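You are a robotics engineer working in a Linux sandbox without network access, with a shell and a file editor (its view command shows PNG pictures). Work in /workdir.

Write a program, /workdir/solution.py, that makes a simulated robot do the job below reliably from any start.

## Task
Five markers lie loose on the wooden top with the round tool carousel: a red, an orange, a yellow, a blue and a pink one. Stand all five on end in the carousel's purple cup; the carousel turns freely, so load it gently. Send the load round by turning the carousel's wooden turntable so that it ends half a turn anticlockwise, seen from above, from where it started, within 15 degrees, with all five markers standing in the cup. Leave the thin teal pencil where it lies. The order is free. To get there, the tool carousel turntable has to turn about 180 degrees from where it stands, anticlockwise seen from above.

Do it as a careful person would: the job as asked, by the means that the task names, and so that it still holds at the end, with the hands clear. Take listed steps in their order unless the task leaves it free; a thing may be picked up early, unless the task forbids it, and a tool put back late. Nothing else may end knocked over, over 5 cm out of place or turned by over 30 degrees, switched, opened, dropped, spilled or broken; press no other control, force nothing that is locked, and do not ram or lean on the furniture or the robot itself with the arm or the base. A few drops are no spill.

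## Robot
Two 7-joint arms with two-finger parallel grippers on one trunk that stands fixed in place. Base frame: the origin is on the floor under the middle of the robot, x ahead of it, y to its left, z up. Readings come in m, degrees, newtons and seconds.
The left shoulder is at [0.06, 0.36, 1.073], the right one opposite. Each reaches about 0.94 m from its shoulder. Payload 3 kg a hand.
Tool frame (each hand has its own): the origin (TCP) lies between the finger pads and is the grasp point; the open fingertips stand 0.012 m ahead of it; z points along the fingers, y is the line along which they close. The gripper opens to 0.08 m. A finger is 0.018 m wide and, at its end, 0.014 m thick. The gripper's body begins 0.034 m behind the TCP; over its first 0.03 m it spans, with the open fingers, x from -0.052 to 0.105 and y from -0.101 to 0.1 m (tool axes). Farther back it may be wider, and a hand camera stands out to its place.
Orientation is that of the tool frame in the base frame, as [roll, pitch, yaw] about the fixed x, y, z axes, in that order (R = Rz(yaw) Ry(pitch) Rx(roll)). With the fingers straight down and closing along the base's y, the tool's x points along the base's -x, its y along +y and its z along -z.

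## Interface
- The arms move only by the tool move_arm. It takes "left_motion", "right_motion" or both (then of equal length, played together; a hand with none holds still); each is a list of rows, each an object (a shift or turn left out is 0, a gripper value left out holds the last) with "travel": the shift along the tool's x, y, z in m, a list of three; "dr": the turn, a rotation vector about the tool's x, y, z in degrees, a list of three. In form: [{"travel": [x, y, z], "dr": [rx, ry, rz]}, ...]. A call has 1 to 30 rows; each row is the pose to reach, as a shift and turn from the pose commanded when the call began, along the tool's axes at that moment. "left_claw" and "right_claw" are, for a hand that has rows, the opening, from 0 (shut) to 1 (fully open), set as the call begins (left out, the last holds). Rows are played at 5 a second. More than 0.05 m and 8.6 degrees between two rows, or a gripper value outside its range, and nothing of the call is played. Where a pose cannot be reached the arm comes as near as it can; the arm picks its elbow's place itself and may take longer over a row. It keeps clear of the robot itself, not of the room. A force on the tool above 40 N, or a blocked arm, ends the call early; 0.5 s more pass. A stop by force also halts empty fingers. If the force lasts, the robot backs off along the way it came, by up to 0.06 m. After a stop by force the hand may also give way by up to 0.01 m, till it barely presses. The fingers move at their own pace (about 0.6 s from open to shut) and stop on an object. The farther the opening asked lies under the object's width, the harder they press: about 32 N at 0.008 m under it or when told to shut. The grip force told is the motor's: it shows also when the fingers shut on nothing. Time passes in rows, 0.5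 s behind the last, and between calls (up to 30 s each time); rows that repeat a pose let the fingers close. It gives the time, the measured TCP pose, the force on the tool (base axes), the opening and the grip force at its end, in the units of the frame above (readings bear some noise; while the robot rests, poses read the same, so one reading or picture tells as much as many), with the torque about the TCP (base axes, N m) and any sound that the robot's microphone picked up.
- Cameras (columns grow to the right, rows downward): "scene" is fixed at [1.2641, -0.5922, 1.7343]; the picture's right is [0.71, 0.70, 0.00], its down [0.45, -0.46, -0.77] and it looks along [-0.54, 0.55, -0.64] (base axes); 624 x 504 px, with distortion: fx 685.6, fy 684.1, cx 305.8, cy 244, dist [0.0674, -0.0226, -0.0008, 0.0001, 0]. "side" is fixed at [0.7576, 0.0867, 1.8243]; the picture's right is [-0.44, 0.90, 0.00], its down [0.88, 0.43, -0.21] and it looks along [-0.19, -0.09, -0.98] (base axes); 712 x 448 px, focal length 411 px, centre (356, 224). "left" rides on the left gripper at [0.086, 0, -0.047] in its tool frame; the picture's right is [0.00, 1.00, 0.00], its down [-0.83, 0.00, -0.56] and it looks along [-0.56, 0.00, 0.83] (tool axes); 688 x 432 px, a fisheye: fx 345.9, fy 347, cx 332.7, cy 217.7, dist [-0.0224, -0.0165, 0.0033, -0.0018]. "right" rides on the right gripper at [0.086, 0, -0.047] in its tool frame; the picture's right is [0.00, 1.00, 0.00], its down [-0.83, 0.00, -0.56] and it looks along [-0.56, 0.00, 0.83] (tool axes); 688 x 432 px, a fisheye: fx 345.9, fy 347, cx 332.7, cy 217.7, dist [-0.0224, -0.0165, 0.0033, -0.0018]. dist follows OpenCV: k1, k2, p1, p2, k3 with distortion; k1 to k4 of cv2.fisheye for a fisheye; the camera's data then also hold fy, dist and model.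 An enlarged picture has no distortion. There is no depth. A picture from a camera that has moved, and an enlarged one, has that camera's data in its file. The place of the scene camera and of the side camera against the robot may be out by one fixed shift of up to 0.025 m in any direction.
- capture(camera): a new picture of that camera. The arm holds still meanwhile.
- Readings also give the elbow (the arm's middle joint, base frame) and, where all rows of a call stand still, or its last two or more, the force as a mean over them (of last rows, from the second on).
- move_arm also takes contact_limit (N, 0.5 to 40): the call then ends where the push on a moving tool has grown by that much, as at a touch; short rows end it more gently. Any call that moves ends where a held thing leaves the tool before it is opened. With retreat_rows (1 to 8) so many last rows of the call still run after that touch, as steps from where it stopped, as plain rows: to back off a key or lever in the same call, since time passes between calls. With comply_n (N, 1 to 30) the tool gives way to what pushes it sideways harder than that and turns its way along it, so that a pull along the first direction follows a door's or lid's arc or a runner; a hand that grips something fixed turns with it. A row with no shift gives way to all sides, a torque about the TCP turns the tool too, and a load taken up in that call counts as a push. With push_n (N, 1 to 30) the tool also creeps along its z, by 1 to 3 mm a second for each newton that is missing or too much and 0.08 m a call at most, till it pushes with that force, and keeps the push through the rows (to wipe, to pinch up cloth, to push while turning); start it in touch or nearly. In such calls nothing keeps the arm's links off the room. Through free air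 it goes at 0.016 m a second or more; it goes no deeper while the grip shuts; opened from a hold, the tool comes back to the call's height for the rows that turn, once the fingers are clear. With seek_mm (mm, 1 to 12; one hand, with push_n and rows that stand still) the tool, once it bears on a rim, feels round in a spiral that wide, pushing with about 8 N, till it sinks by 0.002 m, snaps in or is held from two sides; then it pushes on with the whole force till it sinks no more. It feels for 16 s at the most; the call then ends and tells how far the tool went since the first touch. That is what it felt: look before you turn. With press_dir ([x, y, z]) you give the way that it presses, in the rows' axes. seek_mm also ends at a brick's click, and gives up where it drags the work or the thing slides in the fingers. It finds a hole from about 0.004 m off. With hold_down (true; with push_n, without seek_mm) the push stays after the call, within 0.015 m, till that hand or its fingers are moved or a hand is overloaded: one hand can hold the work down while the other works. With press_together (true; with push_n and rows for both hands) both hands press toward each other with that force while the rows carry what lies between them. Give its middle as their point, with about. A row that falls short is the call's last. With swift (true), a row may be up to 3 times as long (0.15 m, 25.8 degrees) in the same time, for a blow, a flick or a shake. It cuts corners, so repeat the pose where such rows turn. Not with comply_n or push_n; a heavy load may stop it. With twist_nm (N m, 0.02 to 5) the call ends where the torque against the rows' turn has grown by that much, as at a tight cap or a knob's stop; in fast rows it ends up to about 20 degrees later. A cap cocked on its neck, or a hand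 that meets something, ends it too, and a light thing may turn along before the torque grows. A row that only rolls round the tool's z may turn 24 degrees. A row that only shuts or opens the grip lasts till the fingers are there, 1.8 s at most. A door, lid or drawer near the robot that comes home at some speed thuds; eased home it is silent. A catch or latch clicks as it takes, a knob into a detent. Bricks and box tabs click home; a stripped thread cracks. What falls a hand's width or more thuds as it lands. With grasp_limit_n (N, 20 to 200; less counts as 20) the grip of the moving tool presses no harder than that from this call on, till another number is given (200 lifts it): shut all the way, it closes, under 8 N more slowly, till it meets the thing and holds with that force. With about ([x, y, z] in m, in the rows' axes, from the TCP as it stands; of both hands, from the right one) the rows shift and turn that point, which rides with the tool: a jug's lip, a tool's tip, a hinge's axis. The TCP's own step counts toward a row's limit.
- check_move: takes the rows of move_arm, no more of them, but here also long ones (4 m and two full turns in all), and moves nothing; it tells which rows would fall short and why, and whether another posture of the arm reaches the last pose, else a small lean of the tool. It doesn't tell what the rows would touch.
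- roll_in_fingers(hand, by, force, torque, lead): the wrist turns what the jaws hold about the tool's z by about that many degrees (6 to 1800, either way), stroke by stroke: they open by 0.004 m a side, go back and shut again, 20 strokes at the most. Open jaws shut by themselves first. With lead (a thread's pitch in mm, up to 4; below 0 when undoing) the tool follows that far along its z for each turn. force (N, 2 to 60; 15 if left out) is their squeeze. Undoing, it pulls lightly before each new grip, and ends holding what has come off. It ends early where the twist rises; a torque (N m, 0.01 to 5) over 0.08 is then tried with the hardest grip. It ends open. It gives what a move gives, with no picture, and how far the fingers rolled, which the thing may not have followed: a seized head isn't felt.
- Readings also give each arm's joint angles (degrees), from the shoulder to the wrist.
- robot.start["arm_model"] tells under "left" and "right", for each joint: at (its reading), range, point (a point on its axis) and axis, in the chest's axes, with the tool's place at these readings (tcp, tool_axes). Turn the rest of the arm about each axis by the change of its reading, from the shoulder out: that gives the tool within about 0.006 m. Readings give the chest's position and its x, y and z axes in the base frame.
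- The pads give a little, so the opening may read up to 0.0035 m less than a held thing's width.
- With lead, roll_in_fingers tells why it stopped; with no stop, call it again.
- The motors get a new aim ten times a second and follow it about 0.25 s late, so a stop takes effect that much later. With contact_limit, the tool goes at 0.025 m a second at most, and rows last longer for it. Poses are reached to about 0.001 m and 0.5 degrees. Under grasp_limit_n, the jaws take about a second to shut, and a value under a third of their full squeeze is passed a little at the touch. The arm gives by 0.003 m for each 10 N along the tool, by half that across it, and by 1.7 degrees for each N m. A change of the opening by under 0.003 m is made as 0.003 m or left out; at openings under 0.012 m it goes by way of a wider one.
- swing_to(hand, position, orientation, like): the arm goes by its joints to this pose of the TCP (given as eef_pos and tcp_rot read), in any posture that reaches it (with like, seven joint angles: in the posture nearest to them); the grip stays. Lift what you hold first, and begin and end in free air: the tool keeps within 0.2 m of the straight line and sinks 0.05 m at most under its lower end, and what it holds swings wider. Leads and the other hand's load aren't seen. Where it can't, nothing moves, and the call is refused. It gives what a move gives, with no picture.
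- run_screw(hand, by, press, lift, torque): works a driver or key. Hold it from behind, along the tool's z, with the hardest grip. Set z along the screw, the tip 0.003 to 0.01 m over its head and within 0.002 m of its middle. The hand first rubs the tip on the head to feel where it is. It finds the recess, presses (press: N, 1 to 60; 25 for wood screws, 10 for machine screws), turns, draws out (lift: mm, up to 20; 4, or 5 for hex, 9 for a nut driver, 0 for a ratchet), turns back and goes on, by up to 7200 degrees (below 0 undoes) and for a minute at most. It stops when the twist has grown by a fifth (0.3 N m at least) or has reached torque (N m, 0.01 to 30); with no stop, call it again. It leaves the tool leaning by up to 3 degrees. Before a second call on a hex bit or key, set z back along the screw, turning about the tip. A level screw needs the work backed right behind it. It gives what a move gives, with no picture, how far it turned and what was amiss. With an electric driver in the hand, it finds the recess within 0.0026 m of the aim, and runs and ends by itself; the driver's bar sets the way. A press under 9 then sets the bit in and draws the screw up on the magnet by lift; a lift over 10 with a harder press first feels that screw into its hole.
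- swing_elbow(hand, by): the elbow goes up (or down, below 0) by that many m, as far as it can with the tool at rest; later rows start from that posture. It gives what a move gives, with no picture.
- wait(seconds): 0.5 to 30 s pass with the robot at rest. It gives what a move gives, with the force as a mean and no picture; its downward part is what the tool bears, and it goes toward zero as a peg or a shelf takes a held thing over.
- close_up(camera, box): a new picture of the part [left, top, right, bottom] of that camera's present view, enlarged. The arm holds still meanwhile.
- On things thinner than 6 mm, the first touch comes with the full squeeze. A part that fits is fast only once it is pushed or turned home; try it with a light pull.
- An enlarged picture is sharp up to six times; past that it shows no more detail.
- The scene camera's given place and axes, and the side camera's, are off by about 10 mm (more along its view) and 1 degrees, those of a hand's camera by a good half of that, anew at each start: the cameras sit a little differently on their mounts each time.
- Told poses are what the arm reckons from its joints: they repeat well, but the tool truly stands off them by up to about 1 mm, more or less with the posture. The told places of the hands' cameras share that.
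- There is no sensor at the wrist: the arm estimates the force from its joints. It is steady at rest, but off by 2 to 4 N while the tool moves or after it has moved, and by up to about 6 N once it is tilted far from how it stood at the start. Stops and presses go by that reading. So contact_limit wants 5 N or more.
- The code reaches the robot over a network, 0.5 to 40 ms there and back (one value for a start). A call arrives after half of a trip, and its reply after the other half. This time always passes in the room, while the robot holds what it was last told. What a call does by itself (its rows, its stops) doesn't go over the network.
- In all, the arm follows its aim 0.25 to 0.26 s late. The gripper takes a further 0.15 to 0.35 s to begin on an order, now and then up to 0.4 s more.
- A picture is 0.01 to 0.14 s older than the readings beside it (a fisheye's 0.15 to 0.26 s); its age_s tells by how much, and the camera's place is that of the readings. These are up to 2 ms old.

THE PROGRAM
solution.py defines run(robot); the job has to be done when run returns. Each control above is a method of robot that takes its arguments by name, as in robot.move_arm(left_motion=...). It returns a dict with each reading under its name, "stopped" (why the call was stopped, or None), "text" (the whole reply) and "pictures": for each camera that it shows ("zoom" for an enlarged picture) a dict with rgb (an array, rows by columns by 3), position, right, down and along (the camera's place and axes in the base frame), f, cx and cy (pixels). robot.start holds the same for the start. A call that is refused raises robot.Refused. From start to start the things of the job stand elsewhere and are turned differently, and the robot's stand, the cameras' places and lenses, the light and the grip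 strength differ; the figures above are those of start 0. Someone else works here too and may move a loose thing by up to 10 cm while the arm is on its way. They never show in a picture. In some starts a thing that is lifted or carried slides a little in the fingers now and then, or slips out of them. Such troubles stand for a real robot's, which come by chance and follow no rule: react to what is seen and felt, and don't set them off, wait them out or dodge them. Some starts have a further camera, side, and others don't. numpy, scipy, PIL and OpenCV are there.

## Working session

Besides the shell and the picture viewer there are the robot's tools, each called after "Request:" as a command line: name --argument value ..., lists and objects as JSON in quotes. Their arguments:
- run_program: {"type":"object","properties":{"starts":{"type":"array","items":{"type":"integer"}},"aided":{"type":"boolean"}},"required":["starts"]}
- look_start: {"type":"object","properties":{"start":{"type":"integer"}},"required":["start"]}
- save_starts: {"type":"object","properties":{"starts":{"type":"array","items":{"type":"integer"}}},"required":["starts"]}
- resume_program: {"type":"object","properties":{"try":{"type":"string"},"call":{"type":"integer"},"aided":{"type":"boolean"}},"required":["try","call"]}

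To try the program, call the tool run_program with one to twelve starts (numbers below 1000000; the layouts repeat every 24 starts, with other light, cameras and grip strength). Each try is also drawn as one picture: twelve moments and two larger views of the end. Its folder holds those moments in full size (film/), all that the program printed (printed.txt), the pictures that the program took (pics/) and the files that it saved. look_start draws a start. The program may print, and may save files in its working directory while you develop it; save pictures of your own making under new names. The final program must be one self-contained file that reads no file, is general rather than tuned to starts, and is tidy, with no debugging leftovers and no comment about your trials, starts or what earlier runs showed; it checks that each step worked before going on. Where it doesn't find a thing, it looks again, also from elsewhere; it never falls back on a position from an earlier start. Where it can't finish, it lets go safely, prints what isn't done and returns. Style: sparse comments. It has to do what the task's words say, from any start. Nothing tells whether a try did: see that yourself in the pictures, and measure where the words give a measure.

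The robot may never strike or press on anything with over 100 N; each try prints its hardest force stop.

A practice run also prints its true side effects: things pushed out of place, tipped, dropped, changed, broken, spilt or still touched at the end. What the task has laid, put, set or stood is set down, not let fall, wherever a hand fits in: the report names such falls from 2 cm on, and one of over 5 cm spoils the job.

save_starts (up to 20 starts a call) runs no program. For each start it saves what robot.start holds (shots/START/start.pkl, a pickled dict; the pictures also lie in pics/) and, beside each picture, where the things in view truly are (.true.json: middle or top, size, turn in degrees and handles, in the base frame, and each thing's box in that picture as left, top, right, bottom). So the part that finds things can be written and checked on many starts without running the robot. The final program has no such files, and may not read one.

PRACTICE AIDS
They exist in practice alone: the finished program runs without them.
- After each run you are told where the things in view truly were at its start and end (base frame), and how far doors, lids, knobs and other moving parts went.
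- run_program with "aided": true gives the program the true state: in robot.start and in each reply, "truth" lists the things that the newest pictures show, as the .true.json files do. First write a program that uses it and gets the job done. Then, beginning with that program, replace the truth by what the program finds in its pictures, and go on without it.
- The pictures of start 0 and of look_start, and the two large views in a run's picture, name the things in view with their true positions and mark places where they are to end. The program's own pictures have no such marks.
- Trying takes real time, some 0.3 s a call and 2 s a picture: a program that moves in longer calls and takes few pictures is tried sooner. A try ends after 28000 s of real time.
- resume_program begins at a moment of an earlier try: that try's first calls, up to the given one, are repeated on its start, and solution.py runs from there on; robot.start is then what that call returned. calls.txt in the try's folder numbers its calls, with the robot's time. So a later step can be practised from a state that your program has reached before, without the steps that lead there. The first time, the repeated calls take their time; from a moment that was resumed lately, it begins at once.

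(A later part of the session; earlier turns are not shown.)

View /workdir/dev/m0.png

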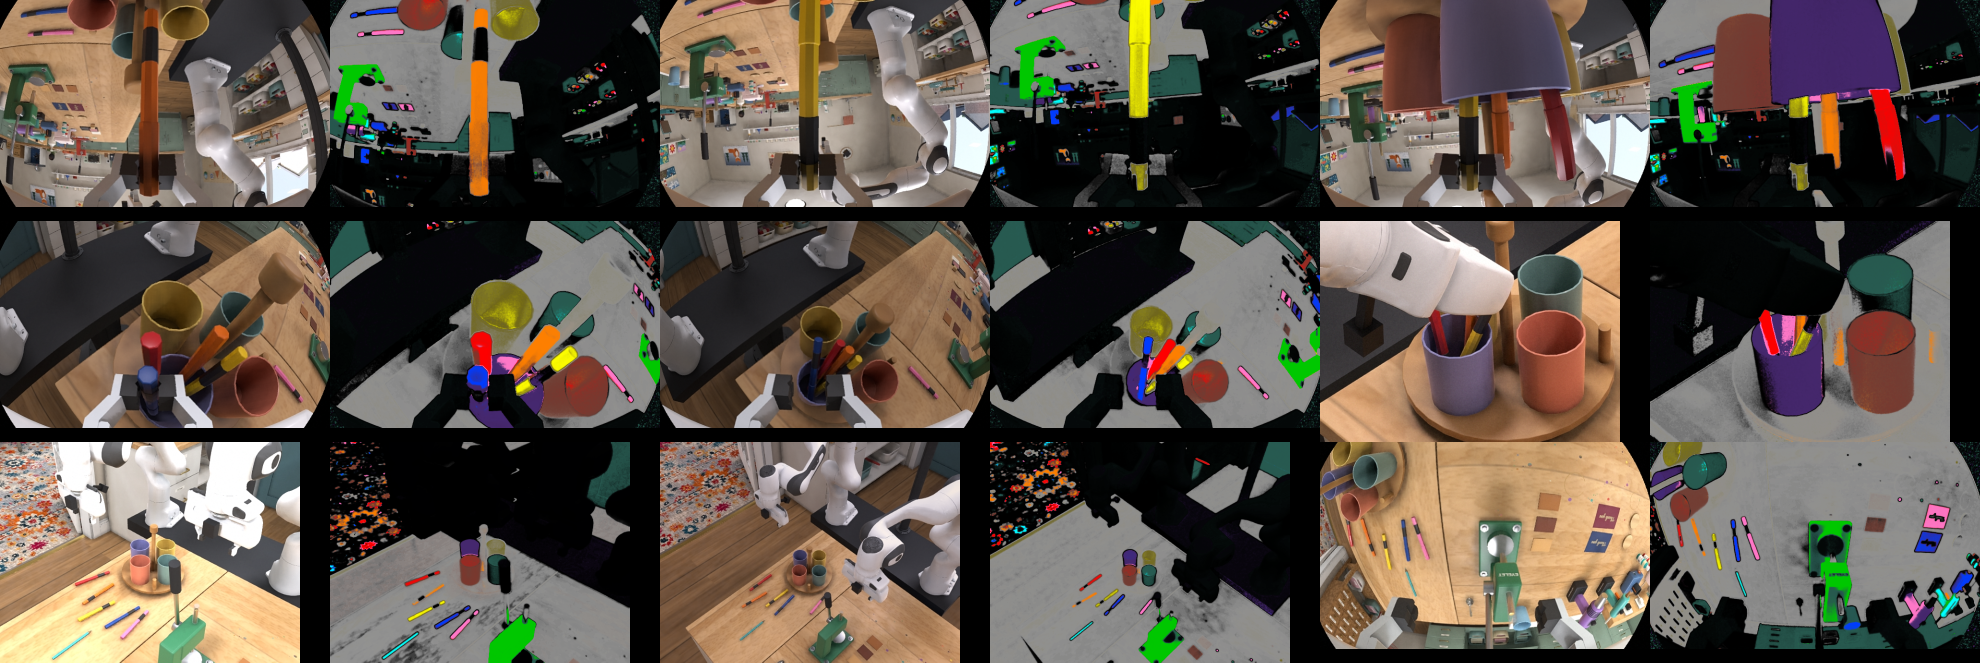

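```bash
cd /workdir && ls -la . src dev runs && cat build.py && cat src/a_base.py
```

```text
.:
total 68
drwxr-xr-x  8 agent agent  4096 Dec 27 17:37 .
drwxr-xr-x 22 root  root   4096 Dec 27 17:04 ..
-rw-r--r--  1 agent agent   418 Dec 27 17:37 build.py
drwxr-xr-x  2 agent agent  4096 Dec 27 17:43 dev
drwxr-xr-x  2 agent agent  4096 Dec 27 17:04 pics
drwxr-xr-x  6 agent agent  4096 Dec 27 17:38 runs
drwxr-xr-x 42 agent agent  4096 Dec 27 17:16 shots
-rw-r--r--  1 agent agent 30467 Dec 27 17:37 solution.py
drwxr-xr-x  2 agent agent  4096 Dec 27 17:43 src
drwxr-xr-x  3 agent agent  4096 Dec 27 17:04 start0

dev:
total 6076
drwxr-xr-x 2 agent agent    4096 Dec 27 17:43 .
drwxr-xr-x 8 agent agent    4096 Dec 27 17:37 ..
-rw-r--r-- 1 agent agent    1512 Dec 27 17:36 a.txt
-rw-r--r-- 1 agent agent    1544 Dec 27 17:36 b.txt
-rw-r--r-- 1 agent agent    1029 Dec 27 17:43 cls.py
-rw-r--r-- 1 agent agent    1045 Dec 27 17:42 colp.py
-rw-r--r-- 1 agent agent  452359 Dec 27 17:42 cols.pkl
-rw-r--r-- 1 agent agent    2011 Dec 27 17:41 cols.py
-rw-r--r-- 1 agent agent    1839 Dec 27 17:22 geo.py
-rw-r--r-- 1 agent agent    1319 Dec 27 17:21 handv.py
-rw-r--r-- 1 agent agent    1007 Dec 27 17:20 lib.py
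-rw-r--r-- 1 agent agent 1869938 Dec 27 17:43 m0.png
-rw-r--r-- 1 agent agent 3830151 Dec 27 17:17 m1.png
-rw-r--r-- 1 agent agent     715 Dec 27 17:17 mont.py
-rw-r--r-- 1 agent agent    1526 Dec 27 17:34 ov.py
-rw-r--r-- 1 agent agent     826 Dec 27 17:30 t_fk.py
-rw-r--r-- 1 agent agent    2410 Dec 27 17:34 t_plan.py
-rw-r--r-- 1 agent agent    1154 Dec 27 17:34 truth.py

runs:
total 24
drwxr-xr-x 6 agent agent 4096 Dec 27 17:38 .
drwxr-xr-x 8 agent agent 4096 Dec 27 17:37 ..
drwxr-xr-x 4 agent agent 4096 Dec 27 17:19 003_start0
drwxr-xr-x 4 agent agent 4096 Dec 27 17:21 004_start0
drwxr-xr-x 4 agent agent 4096 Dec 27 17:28 005_start0
drwxr-xr-x 4 agent agent 4096 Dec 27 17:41 006_start8

src:
total 52
drwxr-xr-x 2 agent agent  4096 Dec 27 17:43 .
drwxr-xr-x 8 agent agent  4096 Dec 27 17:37 ..
-rw-r--r-- 1 agent agent 10628 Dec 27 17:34 a_base.py
-rw-r--r-- 1 agent agent  4736 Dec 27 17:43 b_view.py
-rw-r--r-- 1 agent agent 13458 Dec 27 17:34 c_plan.py
-rw-r--r-- 1 agent agent  3281 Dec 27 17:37 d_hands.py
-rw-r--r-- 1 agent agent  3183 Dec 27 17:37 x_aided.py
import sys,re
dev='--final' not in sys.argv
parts=[a for a in sys.argv[1:] if not a.startswith('--')]
out=[]
for p in parts:
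    for l in open(f'/workdir/src/{p}.py'):
        if re.match(r'from [a-z]_\w+ import \*',l): continue
        if '# DEV' in l and not dev: continue
        out.append(l)
    out.append('\n\n')
s=re.sub(r'\n{4,}','\n\n\n',''.join(out)).rstrip()+'\n'
open('/workdir/solution.py','w').write(s)
"""Stand five markers in the carousel's purple cup, then turn the carousel half a turn."""
import itertools
from collections import namedtuple

import cv2
import numpy as np
from scipy.optimize import least_squares
from scipy.spatial.transform import Rotation

UP = np.array([0.0, 0.0, 1.0])
COLOURS = ("red", "orange", "yellow", "blue", "pink")

# Sizes in m; heights are above the wooden top.
LENGTH, RADIUS, LYING = 0.138, 0.0063, 0.0055
CUP_ORBIT, CUP_OUTER, CUP_INNER = 0.068, 0.035, 0.0325
DISC_TOP, CUP_FLOOR, CUP_RIM = 0.026, 0.030, 0.110
DISC_RADIUS, PEG_ORBIT, PEG_TOP = 0.118, 0.105, 0.072
KNOB_RADIUS, KNOB_FOOT, KNOB_TOP = 0.0143, 0.198, 0.224
CUPS = ("purple", "clay", "teal", "mustard")  # anticlockwise
FINGER_TIP, FINGER_HALF = 0.0115, 0.009

Rod = namedtuple("Rod", "centre axis")


def unit(v):
    return v / (np.linalg.norm(v, axis=-1, keepdims=True) + 1e-12)


def size(v):
    return np.linalg.norm(v, axis=-1)


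def heading(angle):
    angle = np.asarray(angle, float)
    return np.stack([np.cos(angle), np.sin(angle), np.zeros_like(angle)], -1)


def wrap(angle):
    return (angle + np.pi) % (2 * np.pi) - np.pi


def turn(vector):
    return Rotation.from_rotvec(vector).as_matrix()


def turn_between(a, b):
    """Rotation vector, in base axes, that takes the frames a to the frames b."""
    return Rotation.from_matrix(b @ np.swapaxes(a, -1, -2)).as_rotvec()


def apply(matrix, vector):
    return (matrix @ vector[..., None])[..., 0]


def grid(*axes):
    return [a.ravel() for a in np.meshgrid(*axes, indexing="ij")]


def beads(a, b, radius, step):
    """Spheres (x, y, z, r) along the line from a to b."""
    points = np.linspace(a, b, int(size(np.subtract(b, a)) / step) + 2)
    return np.c_[points, np.full(len(points), radius)]


def ring(centre, orbit, radius, count):
    points = centre + orbit * heading(np.arange(count) * 2 * np.pi / count)
    return np.c_[points, np.full(count, radius)]


def ends(rod, inset=0.0):
    half = rod.axis * (LENGTH / 2 - inset)
    return rod.centre - half, rod.centre + half


def rod_distance(points, rod):
    offset = points - rod.centre
    along = np.clip(offset @ rod.axis, -LENGTH / 2, LENGTH / 2)
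    return size(offset - along[..., None] * rod.axis)


class Carousel(namedtuple("Carousel", "base angle")):
    """base: the axis at the height of the wooden top; angle: bearing of the purple cup."""

    def cup(self, index=0):
        return self.base + CUP_ORBIT * heading(self.angle + index * np.pi / 2)

    def peg(self):
        return self.base + PEG_ORBIT * heading(self.angle + 0.75 * np.pi)

    def spheres(self):
        parts = [ring(self.base + UP * 0.016, DISC_RADIUS - 0.01, 0.011, 44),
                 beads(self.peg() + UP * DISC_TOP, self.peg() + UP * (PEG_TOP - 0.005), 0.008, 0.012),
                 beads(self.base + UP * CUP_RIM, self.base + UP * KNOB_FOOT, 0.009, 0.012),
                 [[*(self.base + UP * (KNOB_TOP - 0.013)), 0.018]]]
        for index in range(4):
            cup = self.cup(index)
            parts.append(ring(cup + UP * (CUP_RIM - 0.002), CUP_OUTER - 0.0015, 0.003, 20))
            parts.append(beads(cup + UP * 0.035, cup + UP * (CUP_RIM - 0.034), CUP_OUTER + 0.001, 0.02))
        return np.vstack(parts)


class Press(namedtuple("Press", "base angle")):
    """The eyelet press; base lies under its ram and angle is the bearing of its column."""

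    def place(self, local):
        return self.base + np.asarray(local) @ turn(UP * self.angle).T

    def spheres(self):
        bars = [((-0.035, y, 0.004), (0.11, y, 0.004), 0.026) for y in (-0.035, 0, 0.035)]
        bars += [((0.08, 0, 0.02), (0.08, 0, 0.175), 0.04), ((-0.005, 0, 0.16), (0.08, 0, 0.16), 0.045),
                 ((0, 0, 0.02), (0, 0, 0.25), 0.025), ((0.02, -0.036, 0.16), (0.052, -0.036, 0.39), 0.027)]
        return np.vstack([beads(*self.place([a, b]), radius, 0.025) for a, b, radius in bars])


class Arm:
    """Kinematics of one arm, for many postures at once."""

    def __init__(self, name, start):
        model = start["arm_model"][name]
        chest, origin = np.array(start["chest axes"]), np.array(start["chest position"])
        self.name = name
        self.zero = np.radians(model["at"])
        self.low, self.high = np.radians(model["range"]).T
        self.points = origin + np.array(model["point"]) @ chest
        self.axes = unit(np.array(model["axis"]) @ chest)
        self.tcp = origin + np.array(model["tcp"]) @ chest
        self.tool = Rotation.from_matrix((np.array(model["tool_axes"]) @ chest).T).as_matrix()
        self.skews = np.cross(np.eye(3), self.axes[:, None])
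        self.shoulder = self.points[0]
        self.mirror = np.sign(self.axes[0, 2])
        self.forearm = np.sign((self.points[3] - self.points[4]) @ self.axes[4])

    def forward(self, q):
        rot, shift = np.tile(np.eye(3), (len(q), 1, 1)), np.zeros((len(q), 3))
        points, axes = np.empty((2, len(q), 7, 3))
        for i, skew in enumerate(self.skews):
            axes[:, i], points[:, i] = rot @ self.axes[i], rot @ self.points[i] + shift
            angle = (q[:, i] - self.zero[i])[:, None, None]
            rot = rot @ (np.eye(3) + np.sin(angle) * skew + (1 - np.cos(angle)) * (skew @ skew))
            shift = points[:, i] - rot @ self.points[i]
        return rot @ self.tool, rot @ self.tcp + shift, points, axes

    def strain(self, q):
        """How awkward a posture is, and the gradient of that."""
        half = (self.high - self.low) / 2
        u = (q - (self.high + self.low) / 2) / half
        weight = np.array([0.03, 0.03, 0.25, 0.0, 0.05, 0.0, 0.0])
        return (u ** 8 + weight * q ** 2).sum(1), 8 * u ** 7 / half + 2 * weight * q

    def solve(self, rot, pos, q, steps=8, relax=0.0, swing=0.0):
        """Postures near q that reach the poses, and whether they do so well inside the joint ranges."""
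        low, high = self.low + 0.06, self.high - 0.06
        low[3] = np.radians(35)  # the arm is stretched a little below this
        for step in range(steps + 1):
            now, tcp, points, axes = self.forward(q)
            error = np.c_[pos - tcp, 0.3 * turn_between(now, rot)]
            if step == steps:
                return q, size(error) < 5e-4
            jac = np.concatenate([np.cross(axes, tcp[:, None] - points), 0.3 * axes], 2)
            drift = (step < steps - 4) * (swing * np.eye(7)[2] - relax * self.strain(q)[1].clip(-0.5, 0.5))
            jac_t = np.swapaxes(jac, 1, 2)
            damping = (1e-5 + 0.03 * size(error) ** 2)[:, None, None] * np.eye(6)
            move = drift + apply(jac, np.linalg.solve(jac_t @ jac + damping,
                                                      (error - apply(jac_t, drift))[..., None])[..., 0])
            move /= np.maximum(1, np.abs(move).max(1, keepdims=True) / 0.5)
            q = np.clip(q + move, low, high)

    def reach(self, rot, pos):
        """The easiest posture for each pose, and its strain (infinite where there is none)."""
        seeds = np.tile(np.radians([0.0, 15, 0, 90, 0, 75, 0]), (3, len(pos), 1))
        ahead = pos - self.shoulder
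        seeds[:, :, 0] = np.arctan2(ahead[:, 1], ahead[:, 0]) * self.mirror
        seeds[:, :, 6] = (self.low[6] + self.high[6]) / 2 + np.radians([[-110], [0], [110]])
        q, good = self.solve(np.tile(rot, (3, 1, 1)), np.tile(pos, (3, 1)), seeds.reshape(-1, 7), 22, 0.6)
        cost = np.where(good, self.strain(q)[0], np.inf).reshape(3, -1)
        best = cost.argmin(0), np.arange(len(pos))
        return q.reshape(3, -1, 7)[best], cost[best]

    def spheres(self, q):
        """Spheres round the links, up to the flange; the forearm bows out along the wrist's axis."""
        rot, tcp, points, axes = self.forward(q)
        elbow, wrist, back = points[:, 3], points[:, 4], -rot[:, :, 2]
        parts = [((self.shoulder + elbow) / 2, 0.09), (elbow, 0.11)]
        parts += [(tcp + d * back, r) for d, r in ((0.16, 0.049), (0.2, 0.055), (0.245, 0.052))]
        parts += [(wrist + d * self.forearm * axes[:, 4] + side * self.mirror * axes[:, 5], r) for d, side, r in (
            (0, -0.005, 0.056), (0, 0.04, 0.054), (0, 0.08, 0.055), (0.06, 0.085, 0.044), (0.12, 0.07, 0.044),
            (0.18, 0.035, 0.055), (0.24, 0, 0.06), (0.31, 0, 0.064))]
        return np.stack([np.c_[p, np.full(len(q), r)] for p, r in parts], 1)


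def hand_boxes(opening):
    """Corners (low, high) of boxes round the fingers, body and camera, in the tool frame."""
    w = opening / 2
    fingers = [[[-FINGER_HALF, w, -0.008], [FINGER_HALF, w + 0.014, FINGER_TIP]],
               [[-0.0105, w, -0.02], [0.0105, w + 0.021, -0.008]],
               [[-0.0105, w, -0.036], [0.0105, w + 0.027, -0.02]]]
    body = np.array([[[-0.021, -0.102, -0.075], [0.021, 0.102, -0.034]],
                     [[-0.032, -0.104, -0.112], [0.032, 0.104, -0.075]],
                     [[-0.045, -0.104, -0.16], [0.045, 0.104, -0.112]],
                     [[-0.052, -0.017, -0.084], [-0.028, 0.017, -0.046]],
                     [[0.03, -0.007, -0.098], [0.08, 0.007, -0.066]],
                     [[0.074, -0.014, -0.085], [0.098, 0.014, -0.05]],
                     [[0.09, -0.014, -0.08], [0.108, 0.014, -0.06]]])
    mirrored = np.sort(np.array(fingers) * [1, -1, 1], axis=1)
    return np.concatenate([fingers, mirrored, body + [[-0.003], [0.003]]]).astype(np.float32)


def hand_gap(rot, pos, opening, spheres):
    """Distance of the hand from the spheres, pose by pose (exact up to 5 cm)."""
    gap = np.full(len(pos), 0.05)
    middle = pos - 0.07 * rot[:, :, 2]
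    pose, sphere = np.nonzero(size(spheres[None, :, :3] - middle[:, None]) < 0.185 + spheres[:, 3])
    local = np.einsum("nji,nj->in", rot[pose], spheres[sphere, :3] - pos[pose]).astype(np.float32)
    nearest = np.full(len(pose), np.inf, np.float32)
    for low, high in hand_boxes(opening)[..., None]:
        out = np.maximum(np.maximum(low - local, local - high), 0)
        nearest = np.minimum(nearest, (out * out).sum(0))
    np.minimum.at(gap, pose, np.sqrt(nearest) - spheres[sphere, 3])
    return gap


def hand_floor(rot, pos, opening):
    """Height of the hand's lowest point."""
    boxes = hand_boxes(opening)
    middle, half = boxes.mean(1), (boxes[:, 1] - boxes[:, 0]) / 2
    return pos[:, 2] + (rot[:, 2] @ middle.T - np.abs(rot[:, 2]) @ half.T).min(1)


def sphere_gap(a, b):
    """Least distance of each set of spheres in a (n, m, 4) from the spheres b."""
    square = (a[..., :3] ** 2).sum(-1)[..., None] + (b[:, :3] ** 2).sum(-1) - 2 * a[..., :3] @ b[:, :3].T
    return (np.sqrt(np.maximum(square, 0)) - a[..., 3:] - b[:, 3]).min((1, 2))
```

```bash
cd /workdir && cat src/b_view.py src/c_plan.py
```

```text
from a_base import *  # DEV


# Typical chroma of each material, lit and shaded, once the wooden top is balanced to WOOD.
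WOOD = np.array([205.0, 160.0, 115.0])
CHROMA = {
    "red": [(0.72, 0.0), (0.58, -0.02)],
    "orange": [(0.63, 0.26), (0.72, 0.23)],
    "yellow": [(0.47, 0.53), (0.37, 0.46), (0.55, 0.53)],
    "blue": [(-0.39, -0.38), (-0.28, -0.26), (-0.40, -0.50)],
    "pink": [(0.36, -0.15), (0.26, -0.22), (0.44, -0.12)],
    "pencil": [(-0.53, 0.0), (-0.42, 0.04)],
    "purple": [(-0.15, -0.28), (0.0, -0.17), (-0.19, -0.42)],
    "clay": [(0.51, 0.10), (0.65, 0.11)],
    "teal": [(-0.23, 0.03), (-0.06, 0.09)],
    "mustard": [(0.40, 0.34), (0.50, 0.41)],
    "green": [(-0.16, 0.31), (-0.28, 0.22), (-0.03, 0.31)],
    "wood": [(0.32, 0.19), (0.43, 0.24), (0.51, 0.28)],
    "grey": [(0.04, 0.0), (0.18, 0.07), (-0.03, -0.04), (0.3, 0.06)],
}


def chroma(rgb):
    r, g, b = np.moveaxis(rgb + np.float32(5), -1, 0)
    return np.stack([r - (g + b) / 2, 0.866 * (g - b)], -1) / np.maximum(np.maximum(r, g), b)[..., None]


def colour_tables():
    """For each material, its likelihood over a 201 x 201 grid of chroma values."""
    cells = np.stack(grid(*[np.linspace(-1, 1, 201)] * 2), -1)
    near = {name: np.exp(-np.min([size(cells - c) for c in centres], 0) ** 2 / 0.006)
            for name, centres in CHROMA.items()}
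    total = sum(near.values()) + 1e-4
    tables = {name: (value / total).astype(np.float32) for name, value in near.items()}
    tables["backdrop"] = sum(tables[name] for name in (*CUPS, "wood"))
    return tables


TABLES = colour_tables()


class Camera:
    """What is learnt about one camera: its colour balance and the error of its mount."""

    def __init__(self, name, picture):
        self.name, self.on_hand = name, name in ("left", "right")
        self.error = np.zeros(6)
        self.doubt = np.array([0.004] * 3 + [0.008] * 3 if self.on_hand else [0.02] * 3 + [0.015] * 3)
        pixels = picture["rgb"][::3, ::3].reshape(-1, 3).astype(np.float32)
        wood = pixels[size(chroma(pixels) - chroma(WOOD)) < 0.13]
        self.gain = np.ones(3)
        if len(wood) > 500:
            gain = WOOD / np.median(wood[wood.sum(1) >= np.median(wood.sum(1))], 0)
            self.gain = gain / gain.mean()


class View:
    """One picture, with the geometry of its camera."""

    def __init__(self, camera, picture):
        self.camera, self.picture, self.maps = camera, picture, {}
        self.rgb = cv2.GaussianBlur(picture["rgb"] * camera.gain.astype(np.float32), (0, 0), 0.7)
        cell = np.rint(chroma(self.rgb) * 100 + 100).astype(np.int32)
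        self.cells = cell[..., 0] * 201 + cell[..., 1]
        self.axes = np.stack([picture[key] for key in ("right", "down", "along")], 1)

    @property
    def eye(self):
        return self.picture["position"] + self.axes @ self.camera.error[:3]

    def project(self, points, error=None):
        error = self.camera.error if error is None else error
        picture, axes = self.picture, self.axes @ turn(error[3:])
        x, y, z = np.moveaxis((points - (picture["position"] + self.axes @ error[:3])) @ axes, -1, 0)
        k = picture.get("dist", np.zeros(5))
        if picture.get("model") == "fisheye":
            r = np.sqrt(x * x + y * y) + 1e-9
            t = np.arctan2(r, z)
            t2 = t * t
            scale = t * (1 + t2 * (k[0] + t2 * (k[1] + t2 * (k[2] + t2 * k[3])))) / r
            x, y, seen = x * scale, y * scale, t < 1.02
        else:
            x, y, seen = x / np.maximum(z, 1e-3), y / np.maximum(z, 1e-3), z > 0.01
            r2 = x * x + y * y
            scale, seen = 1 + r2 * (k[0] + r2 * (k[1] + r2 * k[4])), seen & (r2 < 2)
            x, y = (x * scale + 2 * k[2] * x * y + k[3] * (r2 + 2 * x * x),
                    y * scale + 2 * k[3] * x * y + k[2] * (r2 + 2 * y * y))
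        pixels = np.stack([picture["cx"] + picture["f"] * x, picture["cy"] + picture.get("fy", picture["f"]) * y], -1)
        return np.where(seen[..., None], pixels, -1e4)

    def inside(self, pixels, margin=0):
        height, width = self.cells.shape
        u, v = pixels[..., 0], pixels[..., 1]
        return (u >= margin) & (v >= margin) & (u <= width - 1 - margin) & (v <= height - 1 - margin)

    def sample(self, material, pixels):
        """Likelihood of the material at the pixels; zero outside the picture."""
        if material not in self.maps:
            self.maps[material] = TABLES[material][self.cells]
        flat = pixels.reshape(-1, 2).astype(np.float32)
        padded = np.resize(flat, (len(flat) // 1024 + 1, 1024, 2))
        values = cv2.remap(self.maps[material], padded, None, cv2.INTER_LINEAR)
        return values.ravel()[:len(flat)].reshape(pixels.shape[:-1])
from a_base import *  # DEV


Grasp = namedtuple("Grasp", "arm rot pos opening held q_above cost")
Placing = namedtuple("Placing", "rot pos entry rod q_above cost")
HOVER = 0.07
RELEASED = 0.021


def rod_spheres(rod, radius=RADIUS):
    return beads(*ends(rod, 0.003), radius, 0.008)


def carried(held, rot, pos):
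    """Spheres along a held marker, pose by pose."""
    local = beads(*ends(held, 0.004), RADIUS, 0.012)
    points = pos[:, None] + local[:, :3] @ np.swapaxes(rot, 1, 2)
    return np.concatenate([points, np.full(points.shape[:2] + (1,), RADIUS)], 2)


def frames_round(axis, roll):
    """Frames whose first column is the axis; at roll 0 their third column points most nearly up."""
    axis = np.broadcast_to(axis, (len(roll), 3))
    side = unit(np.cross(UP, axis) + [1e-9, 0, 0])
    normal = np.cos(roll)[:, None] * np.cross(axis, side) + np.sin(roll)[:, None] * side
    return np.stack([axis, np.cross(normal, axis), normal], -1)


class Room:
    """What a hand has to keep clear of: the wooden top and a set of spheres."""

    def __init__(self, level, spheres):
        self.level, self.spheres = level, spheres

    def arm_gap(self, arm, q):
        links = arm.spheres(q)
        return np.minimum(sphere_gap(links, self.spheres), (links[..., 2] - links[..., 3]).min(1) - self.level)

    def gap(self, arm, q, opening, held=None):
        rot, pos = arm.forward(q)[:2]
        gaps = [self.arm_gap(arm, q), hand_gap(rot, pos, opening, self.spheres),
                hand_floor(rot, pos, opening) - self.level]
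        if held is not None:
            load = carried(held, rot, pos)
            gaps += [sphere_gap(load, self.spheres), load[..., 2].min(1) - RADIUS - self.level]
        return np.min(gaps, 0)

    def slide_gap(self, rot, pos, way, opening):
        """Least gap of the hand as it slides from each pose along way."""
        gap = hand_gap(rot, pos, opening, self.spheres)
        for share in (0.12, 0.25, 0.45, 0.7, 1.0):
            free = gap > 0
            gap[free] = np.minimum(gap[free], hand_gap(rot[free], (pos + share * way)[free], opening, self.spheres))
        return gap

    def postures(self, arm, rot, pos, way):
        """Postures at pos + way from which the hand can slide to pos, and their cost."""
        best, least = np.zeros((len(pos), 7)), np.full(len(pos), np.inf)
        if not len(pos):
            return best, least
        way = np.broadcast_to(way, pos.shape)
        easy, strain = arm.reach(rot, pos)
        todo = np.nonzero(np.isfinite(strain))[0]
        for swing in (0.0, 0.35, -0.35):
            if not len(todo):
                break
            q, good = arm.solve(rot[todo], pos[todo], easy[todo], 9 if swing else 0, swing=swing)
            above, fine = arm.solve(rot[todo], (pos + way)[todo], q)
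            gap = np.minimum(self.arm_gap(arm, q), self.arm_gap(arm, above))
            stretch = np.maximum(0, np.radians(48) - np.minimum(q, above)[:, 3])
            cost = np.maximum(arm.strain(q)[0], arm.strain(above)[0]) + 40 * np.maximum(0, 0.03 - gap) + 3 * stretch
            better = good & fine & (gap > 0.005) & (np.abs(above - q).max(1) < 0.7) & (cost < least[todo])
            best[todo[better]], least[todo[better]] = above[better], cost[better]
            todo = todo[gap < 0.025]
        return best, least

    def route(self, arm, start, goal, opening, held=None):
        """Postures to swing through from start to goal, or None."""
        (rot0, rot1), (pos0, pos1) = arm.forward(np.array([start, goal]))[:2]
        margin = min(0.02, 0.7 * self.gap(arm, np.array([start, goal]), opening, held).min())
        inward = unit((arm.shoulder - (pos0 + pos1) / 2) * [1, 1, 0])
        rng = np.random.default_rng(0)

        def clear(path):
            for a, b in zip(path, path[1:]):
                q = np.linspace(a, b, 4 + int(np.abs(b - a).max() / 0.05))
                pos = arm.forward(q)[1]
                stray = size(pos - np.linspace(pos[0], pos[-1], len(q))).max()
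                if stray > (0.15 if held is None else 0.05) or pos[:, 2].min() < min(pos[0, 2], pos[-1, 2]) - 0.035:
                    return False
                if self.gap(arm, q, opening, held).min() < margin:
                    return False
            return True

        if clear([start, goal]):
            return [goal]
        detours = [UP * lift + inward * back for lift, back in
                   ((0, 0), (0.04, 0), (0.08, 0), (0.14, 0), (0.06, 0.08), (0.22, 0), (0.14, 0.1), (0.25, 0.2))]
        detours += list(rng.normal(0, 0.1, (25, 3)) + UP * 0.12)
        for detour, shares in itertools.product(detours, ([0.5], [0.25, 0.75], [0.05, 0.35, 0.65, 0.95])):
            share = np.array(shares)[:, None]
            q = start + share * (goal - start)
            q, good = arm.solve(arm.forward(q)[0], pos0 + share * (pos1 - pos0) + detour, q, 10)
            if clear([start, *q, goal]):
                return [*q, goal]
        return None


def hand_frames(frame, side, tilt):
    """Tool frames that lean by tilt toward the marker's foot; on side 1 the camera is over the foot."""
    cos, sin = np.cos(tilt)[:, None], np.sin(tilt)[:, None]
    x = side[:, None] * (cos * frame[..., 0] + sin * frame[..., 2])
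    z = sin * frame[..., 0] - cos * frame[..., 2]
    return np.stack([x, np.cross(z, x), z], -1)


def find_grasps(room, arms, rod, reaches, for_cup=True, skews=(0,)):
    """Ways to take a marker, best first.

    reaches are distances of the grip from the marker's upper end. With a skew, the closing
    fingers first swivel the marker on the top by that many degrees.
    """
    upright = abs(rod.axis[2]) > 0.25
    tilts = [45, 36, 27, 18, 9, 0] if for_cup else [0, 6, 12, 18, 26, 35, 45]
    end, reach, side, tilt, roll, skew = grid([1, -1], reaches, [1, -1], np.radians(tilts),
                                              np.radians(range(-180, 180, 20) if upright else [0]), np.radians(skews))
    grip = rod.centre + (end * (reach - LENGTH / 2))[:, None] * rod.axis
    frame = frames_round(end[:, None] * (turn(UP * skew[:, None]) @ rod.axis), roll)
    down, normal = frame[..., 0], frame[..., 2]
    centre = grip + down * (LENGTH / 2 - reach)[:, None]
    rot = hand_frames(frame, side, tilt)
    way = HOVER * unit(UP - rot[..., 2] * upright)
    pad = FINGER_TIP * np.cos(tilt) + FINGER_HALF * np.sin(tilt)
    base = 1.2 * (np.pi / 4 - tilt) if for_cup else 0.4 * tilt
    base = base + (20 if for_cup else 5) * np.abs(reach - reaches[0]) + 1.5 * np.abs(skew)
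    if any(skews):
        swept = np.concatenate([np.linspace(*ends(Rod(centre, down)), 14, axis=1), np.full((len(down), 14, 1), RADIUS)], 2)
        base[sphere_gap(swept, room.spheres) < 0.004] = np.inf
    raised = np.maximum(0.002, (room.level + 0.0008 - hand_floor(rot, grip, 0.03)) / normal[:, 2].clip(0.3))
    pos = grip + normal * raised[:, None]
    keep = np.nonzero((pad - raised > 0.003) & (rot[:, 2, 2] < -0.2) & np.isfinite(base))[0]
    openings = np.array([0.056] if any(skews) else [0.032, 0.022])
    gaps = np.array([room.slide_gap(rot[keep], pos[keep], way[keep], opening) for opening in openings])
    costs = base[keep] + 120 * np.maximum(0, 0.007 - gaps) + np.where(gaps > 0.002, 0, np.inf)
    costs[1:] += 0.35
    order = np.argsort(costs.min(0))[:min(240, np.isfinite(costs.min(0)).sum())]
    keep, cost, opening = keep[order], costs.min(0)[order], openings[costs.argmin(0)[order]]
    grasps = []
    for arm in arms:
        above, effort = room.postures(arm, rot[keep], pos[keep], way[keep])
        grasps += [Grasp(arm, rot[i], pos[i], o, Rod((centre[i] - pos[i]) @ rot[i], down[i] @ rot[i]), q, c)
                   for i, o, q, c in zip(keep, opening, above, cost + 0.5 * effort) if np.isfinite(c)]
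    return sorted(grasps, key=lambda g: g.cost)


def lying_poses(held, centres, axes):
    """Hand poses that have the held marker level at these places."""
    side = unit(np.cross([0, 0, -1], held.axis))
    rot = frames_round(axes, np.zeros(len(axes))) @ np.stack([held.axis, side, np.cross(held.axis, side)])
    return rot, centres - rot @ held.centre


def lying_costs(room, arm, held, centres, axes):
    rot, pos = lying_poses(held, centres, axes)
    way = np.tile(UP * HOVER, (len(pos), 1))
    gap = room.slide_gap(rot, pos, way, 0.032)
    keep = np.nonzero((gap > 0.004) & (size(pos - 0.21 * rot[..., 2] - arm.shoulder) < 0.81))[0]
    above, cost = np.zeros((len(pos), 7)), np.full(len(pos), np.inf)
    above[keep], cost[keep] = room.postures(arm, rot[keep], pos[keep], way[keep])
    return above, cost + 80 * np.maximum(0, 0.012 - gap)


def find_spots(room, arm, outline):
    """Free places inside the outline from which this arm takes a marker well for the cup."""
    x, y, bearing = grid(*[np.arange(lo, hi, 0.025) for lo, hi in zip(outline.min(0), outline.max(0))],
                         np.radians(np.arange(0, 360, 20)))
    spots = Rod(np.c_[x, y, np.full(len(x), room.level + LYING)], heading(bearing))
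    hull = cv2.convexHull(outline.astype(np.float32))
    inside = np.min([[cv2.pointPolygonTest(hull, tuple(p[:2]), True) for p in end] for end in ends(spots)], 0)
    spots = Rod(*(a[inside > 0] for a in spots))
    body = np.linspace(*ends(spots), 8, axis=1)
    gap = sphere_gap(np.concatenate([body, np.full(body.shape[:2] + (1,), RADIUS)], 2), room.spheres)
    spots = Rod(*(a[gap > 0.015] for a in spots))
    cost = lying_costs(room, arm, BEST_HOLD, *spots)[1] + 30 * np.maximum(0, 0.03 - inside[inside > 0][gap > 0.015])
    order = np.argsort(cost)[:np.isfinite(cost).sum()]
    return spots.centre[order], spots.axis[order], cost[order]


BEST_HOLD = Rod(np.array([0.0453 - 0.0066, 0.0, 0.0453 + 0.0066]) * 0.86, unit(np.array([1.0, 0.0, 1.0])))


def find_layings(room, arm, held, spots, origin):
    """Hand poses that lay the held marker down at one of the spots, best first."""
    centres, axes, cost = (np.concatenate([a[:400]] * 2) for a in spots)
    axes[len(axes) // 2:] *= -1
    above, effort = lying_costs(room, arm, held, centres, axes)
    rot, pos = lying_poses(held, centres, axes)
    cost = cost + 0.5 * effort + 1.5 * size(centres - origin.centre) + 0.1 * (1 - axes @ origin.axis)
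    return [Placing(rot[i], pos[i], UP * HOVER, Rod(centres[i], axes[i]), above[i], cost[i])
            for i in np.argsort(cost)[:min(12, np.isfinite(cost).sum())]]


def find_slots(carousel, standing):
    """Places for one more marker in the cup: foot, axis (foot to top), way out and cost."""
    x, y, bearing = grid(*[np.arange(-0.024, 0.025, 0.004)] * 2, np.radians(np.arange(0, 360, 15)))
    spin = turn(UP * carousel.angle)
    foot = np.c_[x, y, np.zeros_like(x)] @ spin.T
    rest = heading(bearing + carousel.angle) * (CUP_INNER - RADIUS - 0.003) + UP * (CUP_RIM - CUP_FLOOR)
    axis = unit(rest - foot)
    lean = np.arccos(axis[:, 2])
    keep = (size(foot) < 0.0225) & (lean > np.radians(6)) & (lean < np.radians(27))
    foot, rest, axis, lean = (np.tile(a[keep].T, 2).T for a in (foot, rest, axis, lean))
    slant = np.repeat([0.0, 0.6], keep.sum())[:, None]
    way = (UP + slant * axis * [1, 1, 0] / axis[:, 2:]) * (CUP_RIM - CUP_FLOOR)
    wall = CUP_INNER - RADIUS - np.maximum(size(foot), size((foot + way)[:, :2]))
    skew = size(np.cross(unit(rest * [1, 1, 0]), foot))
    foot = foot + carousel.cup() + UP * (CUP_FLOOR + 0.003)
    gap = np.full(len(foot), 0.02)
    shaft = foot[:, None] + axis[:, None] * np.linspace(0.003, LENGTH - 0.003, 18)[:, None]
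    for share, rod in itertools.product(np.linspace(0, 1.6, 14), standing):
        gap = np.minimum(gap, rod_distance(shaft + share * way[:, None], rod).min(1) - 2 * RADIUS)
    cost = (250 * np.maximum(0, 0.004 - gap) + 150 * np.maximum(0, 0.008 - wall) + 40 * skew
            + 4 * np.abs(lean - np.radians(LEAN)) + 0.1 * slant[:, 0])
    order = np.argsort(cost)[:160]
    return foot[order], axis[order], way[order] * 1.85, cost[order]


LEAN = 11


def find_placings(room, arm, held, slots, limit=40):
    """Hand poses that stand the held marker in a slot, best first."""
    slot, roll = grid(np.arange(len(slots[0])), np.radians(np.arange(0, 360, 15)))
    foot, axis, way, cost = (a[slot] for a in slots)
    grip = np.stack([held.axis, side := unit(np.cross([0, 0, 1], held.axis)), np.cross(held.axis, side)])
    rot = frames_round(-axis, roll) @ grip
    pos = foot - rot @ ends(held)[1]
    away = (unit(axis * [1, 1, 0]) * unit(rot[:, :, 2] * [1, 1, 0])).sum(1)
    wrist = size(pos - 0.21 * rot[:, :, 2] - arm.shoulder)
    cost = cost + 0.5 * (1 - away) + 8 * np.maximum(0, wrist - 0.68) + 8 * np.maximum(0, 0.4 - wrist)
    keep = np.nonzero(wrist < 0.79)[0]
    keep = keep[np.argsort(cost[keep])][:700]
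    gap = np.minimum(room.slide_gap(rot[keep], pos[keep], way[keep], RELEASED),
                     hand_gap(rot[keep], pos[keep] - 0.03 * rot[keep, :, 2], RELEASED, room.spheres))
    keep, gap = keep[gap > 0.001], gap[gap > 0.001]
    cost = cost[keep] + 150 * np.maximum(0, 0.007 - gap)
    order = np.argsort(cost)
    order = np.r_[order[:limit], order[limit::8]]
    keep, cost = keep[order], cost[order]
    if not len(keep):
        return []
    above, effort = room.postures(arm, rot[keep], pos[keep], way[keep])
    return sorted((Placing(rot[i], pos[i], way[i], Rod(foot[i] + axis[i] * LENGTH / 2, -axis[i]), q, c)
                   for i, q, c in zip(keep, above, cost + 0.7 * effort) if np.isfinite(c)), key=lambda p: p.cost)
```

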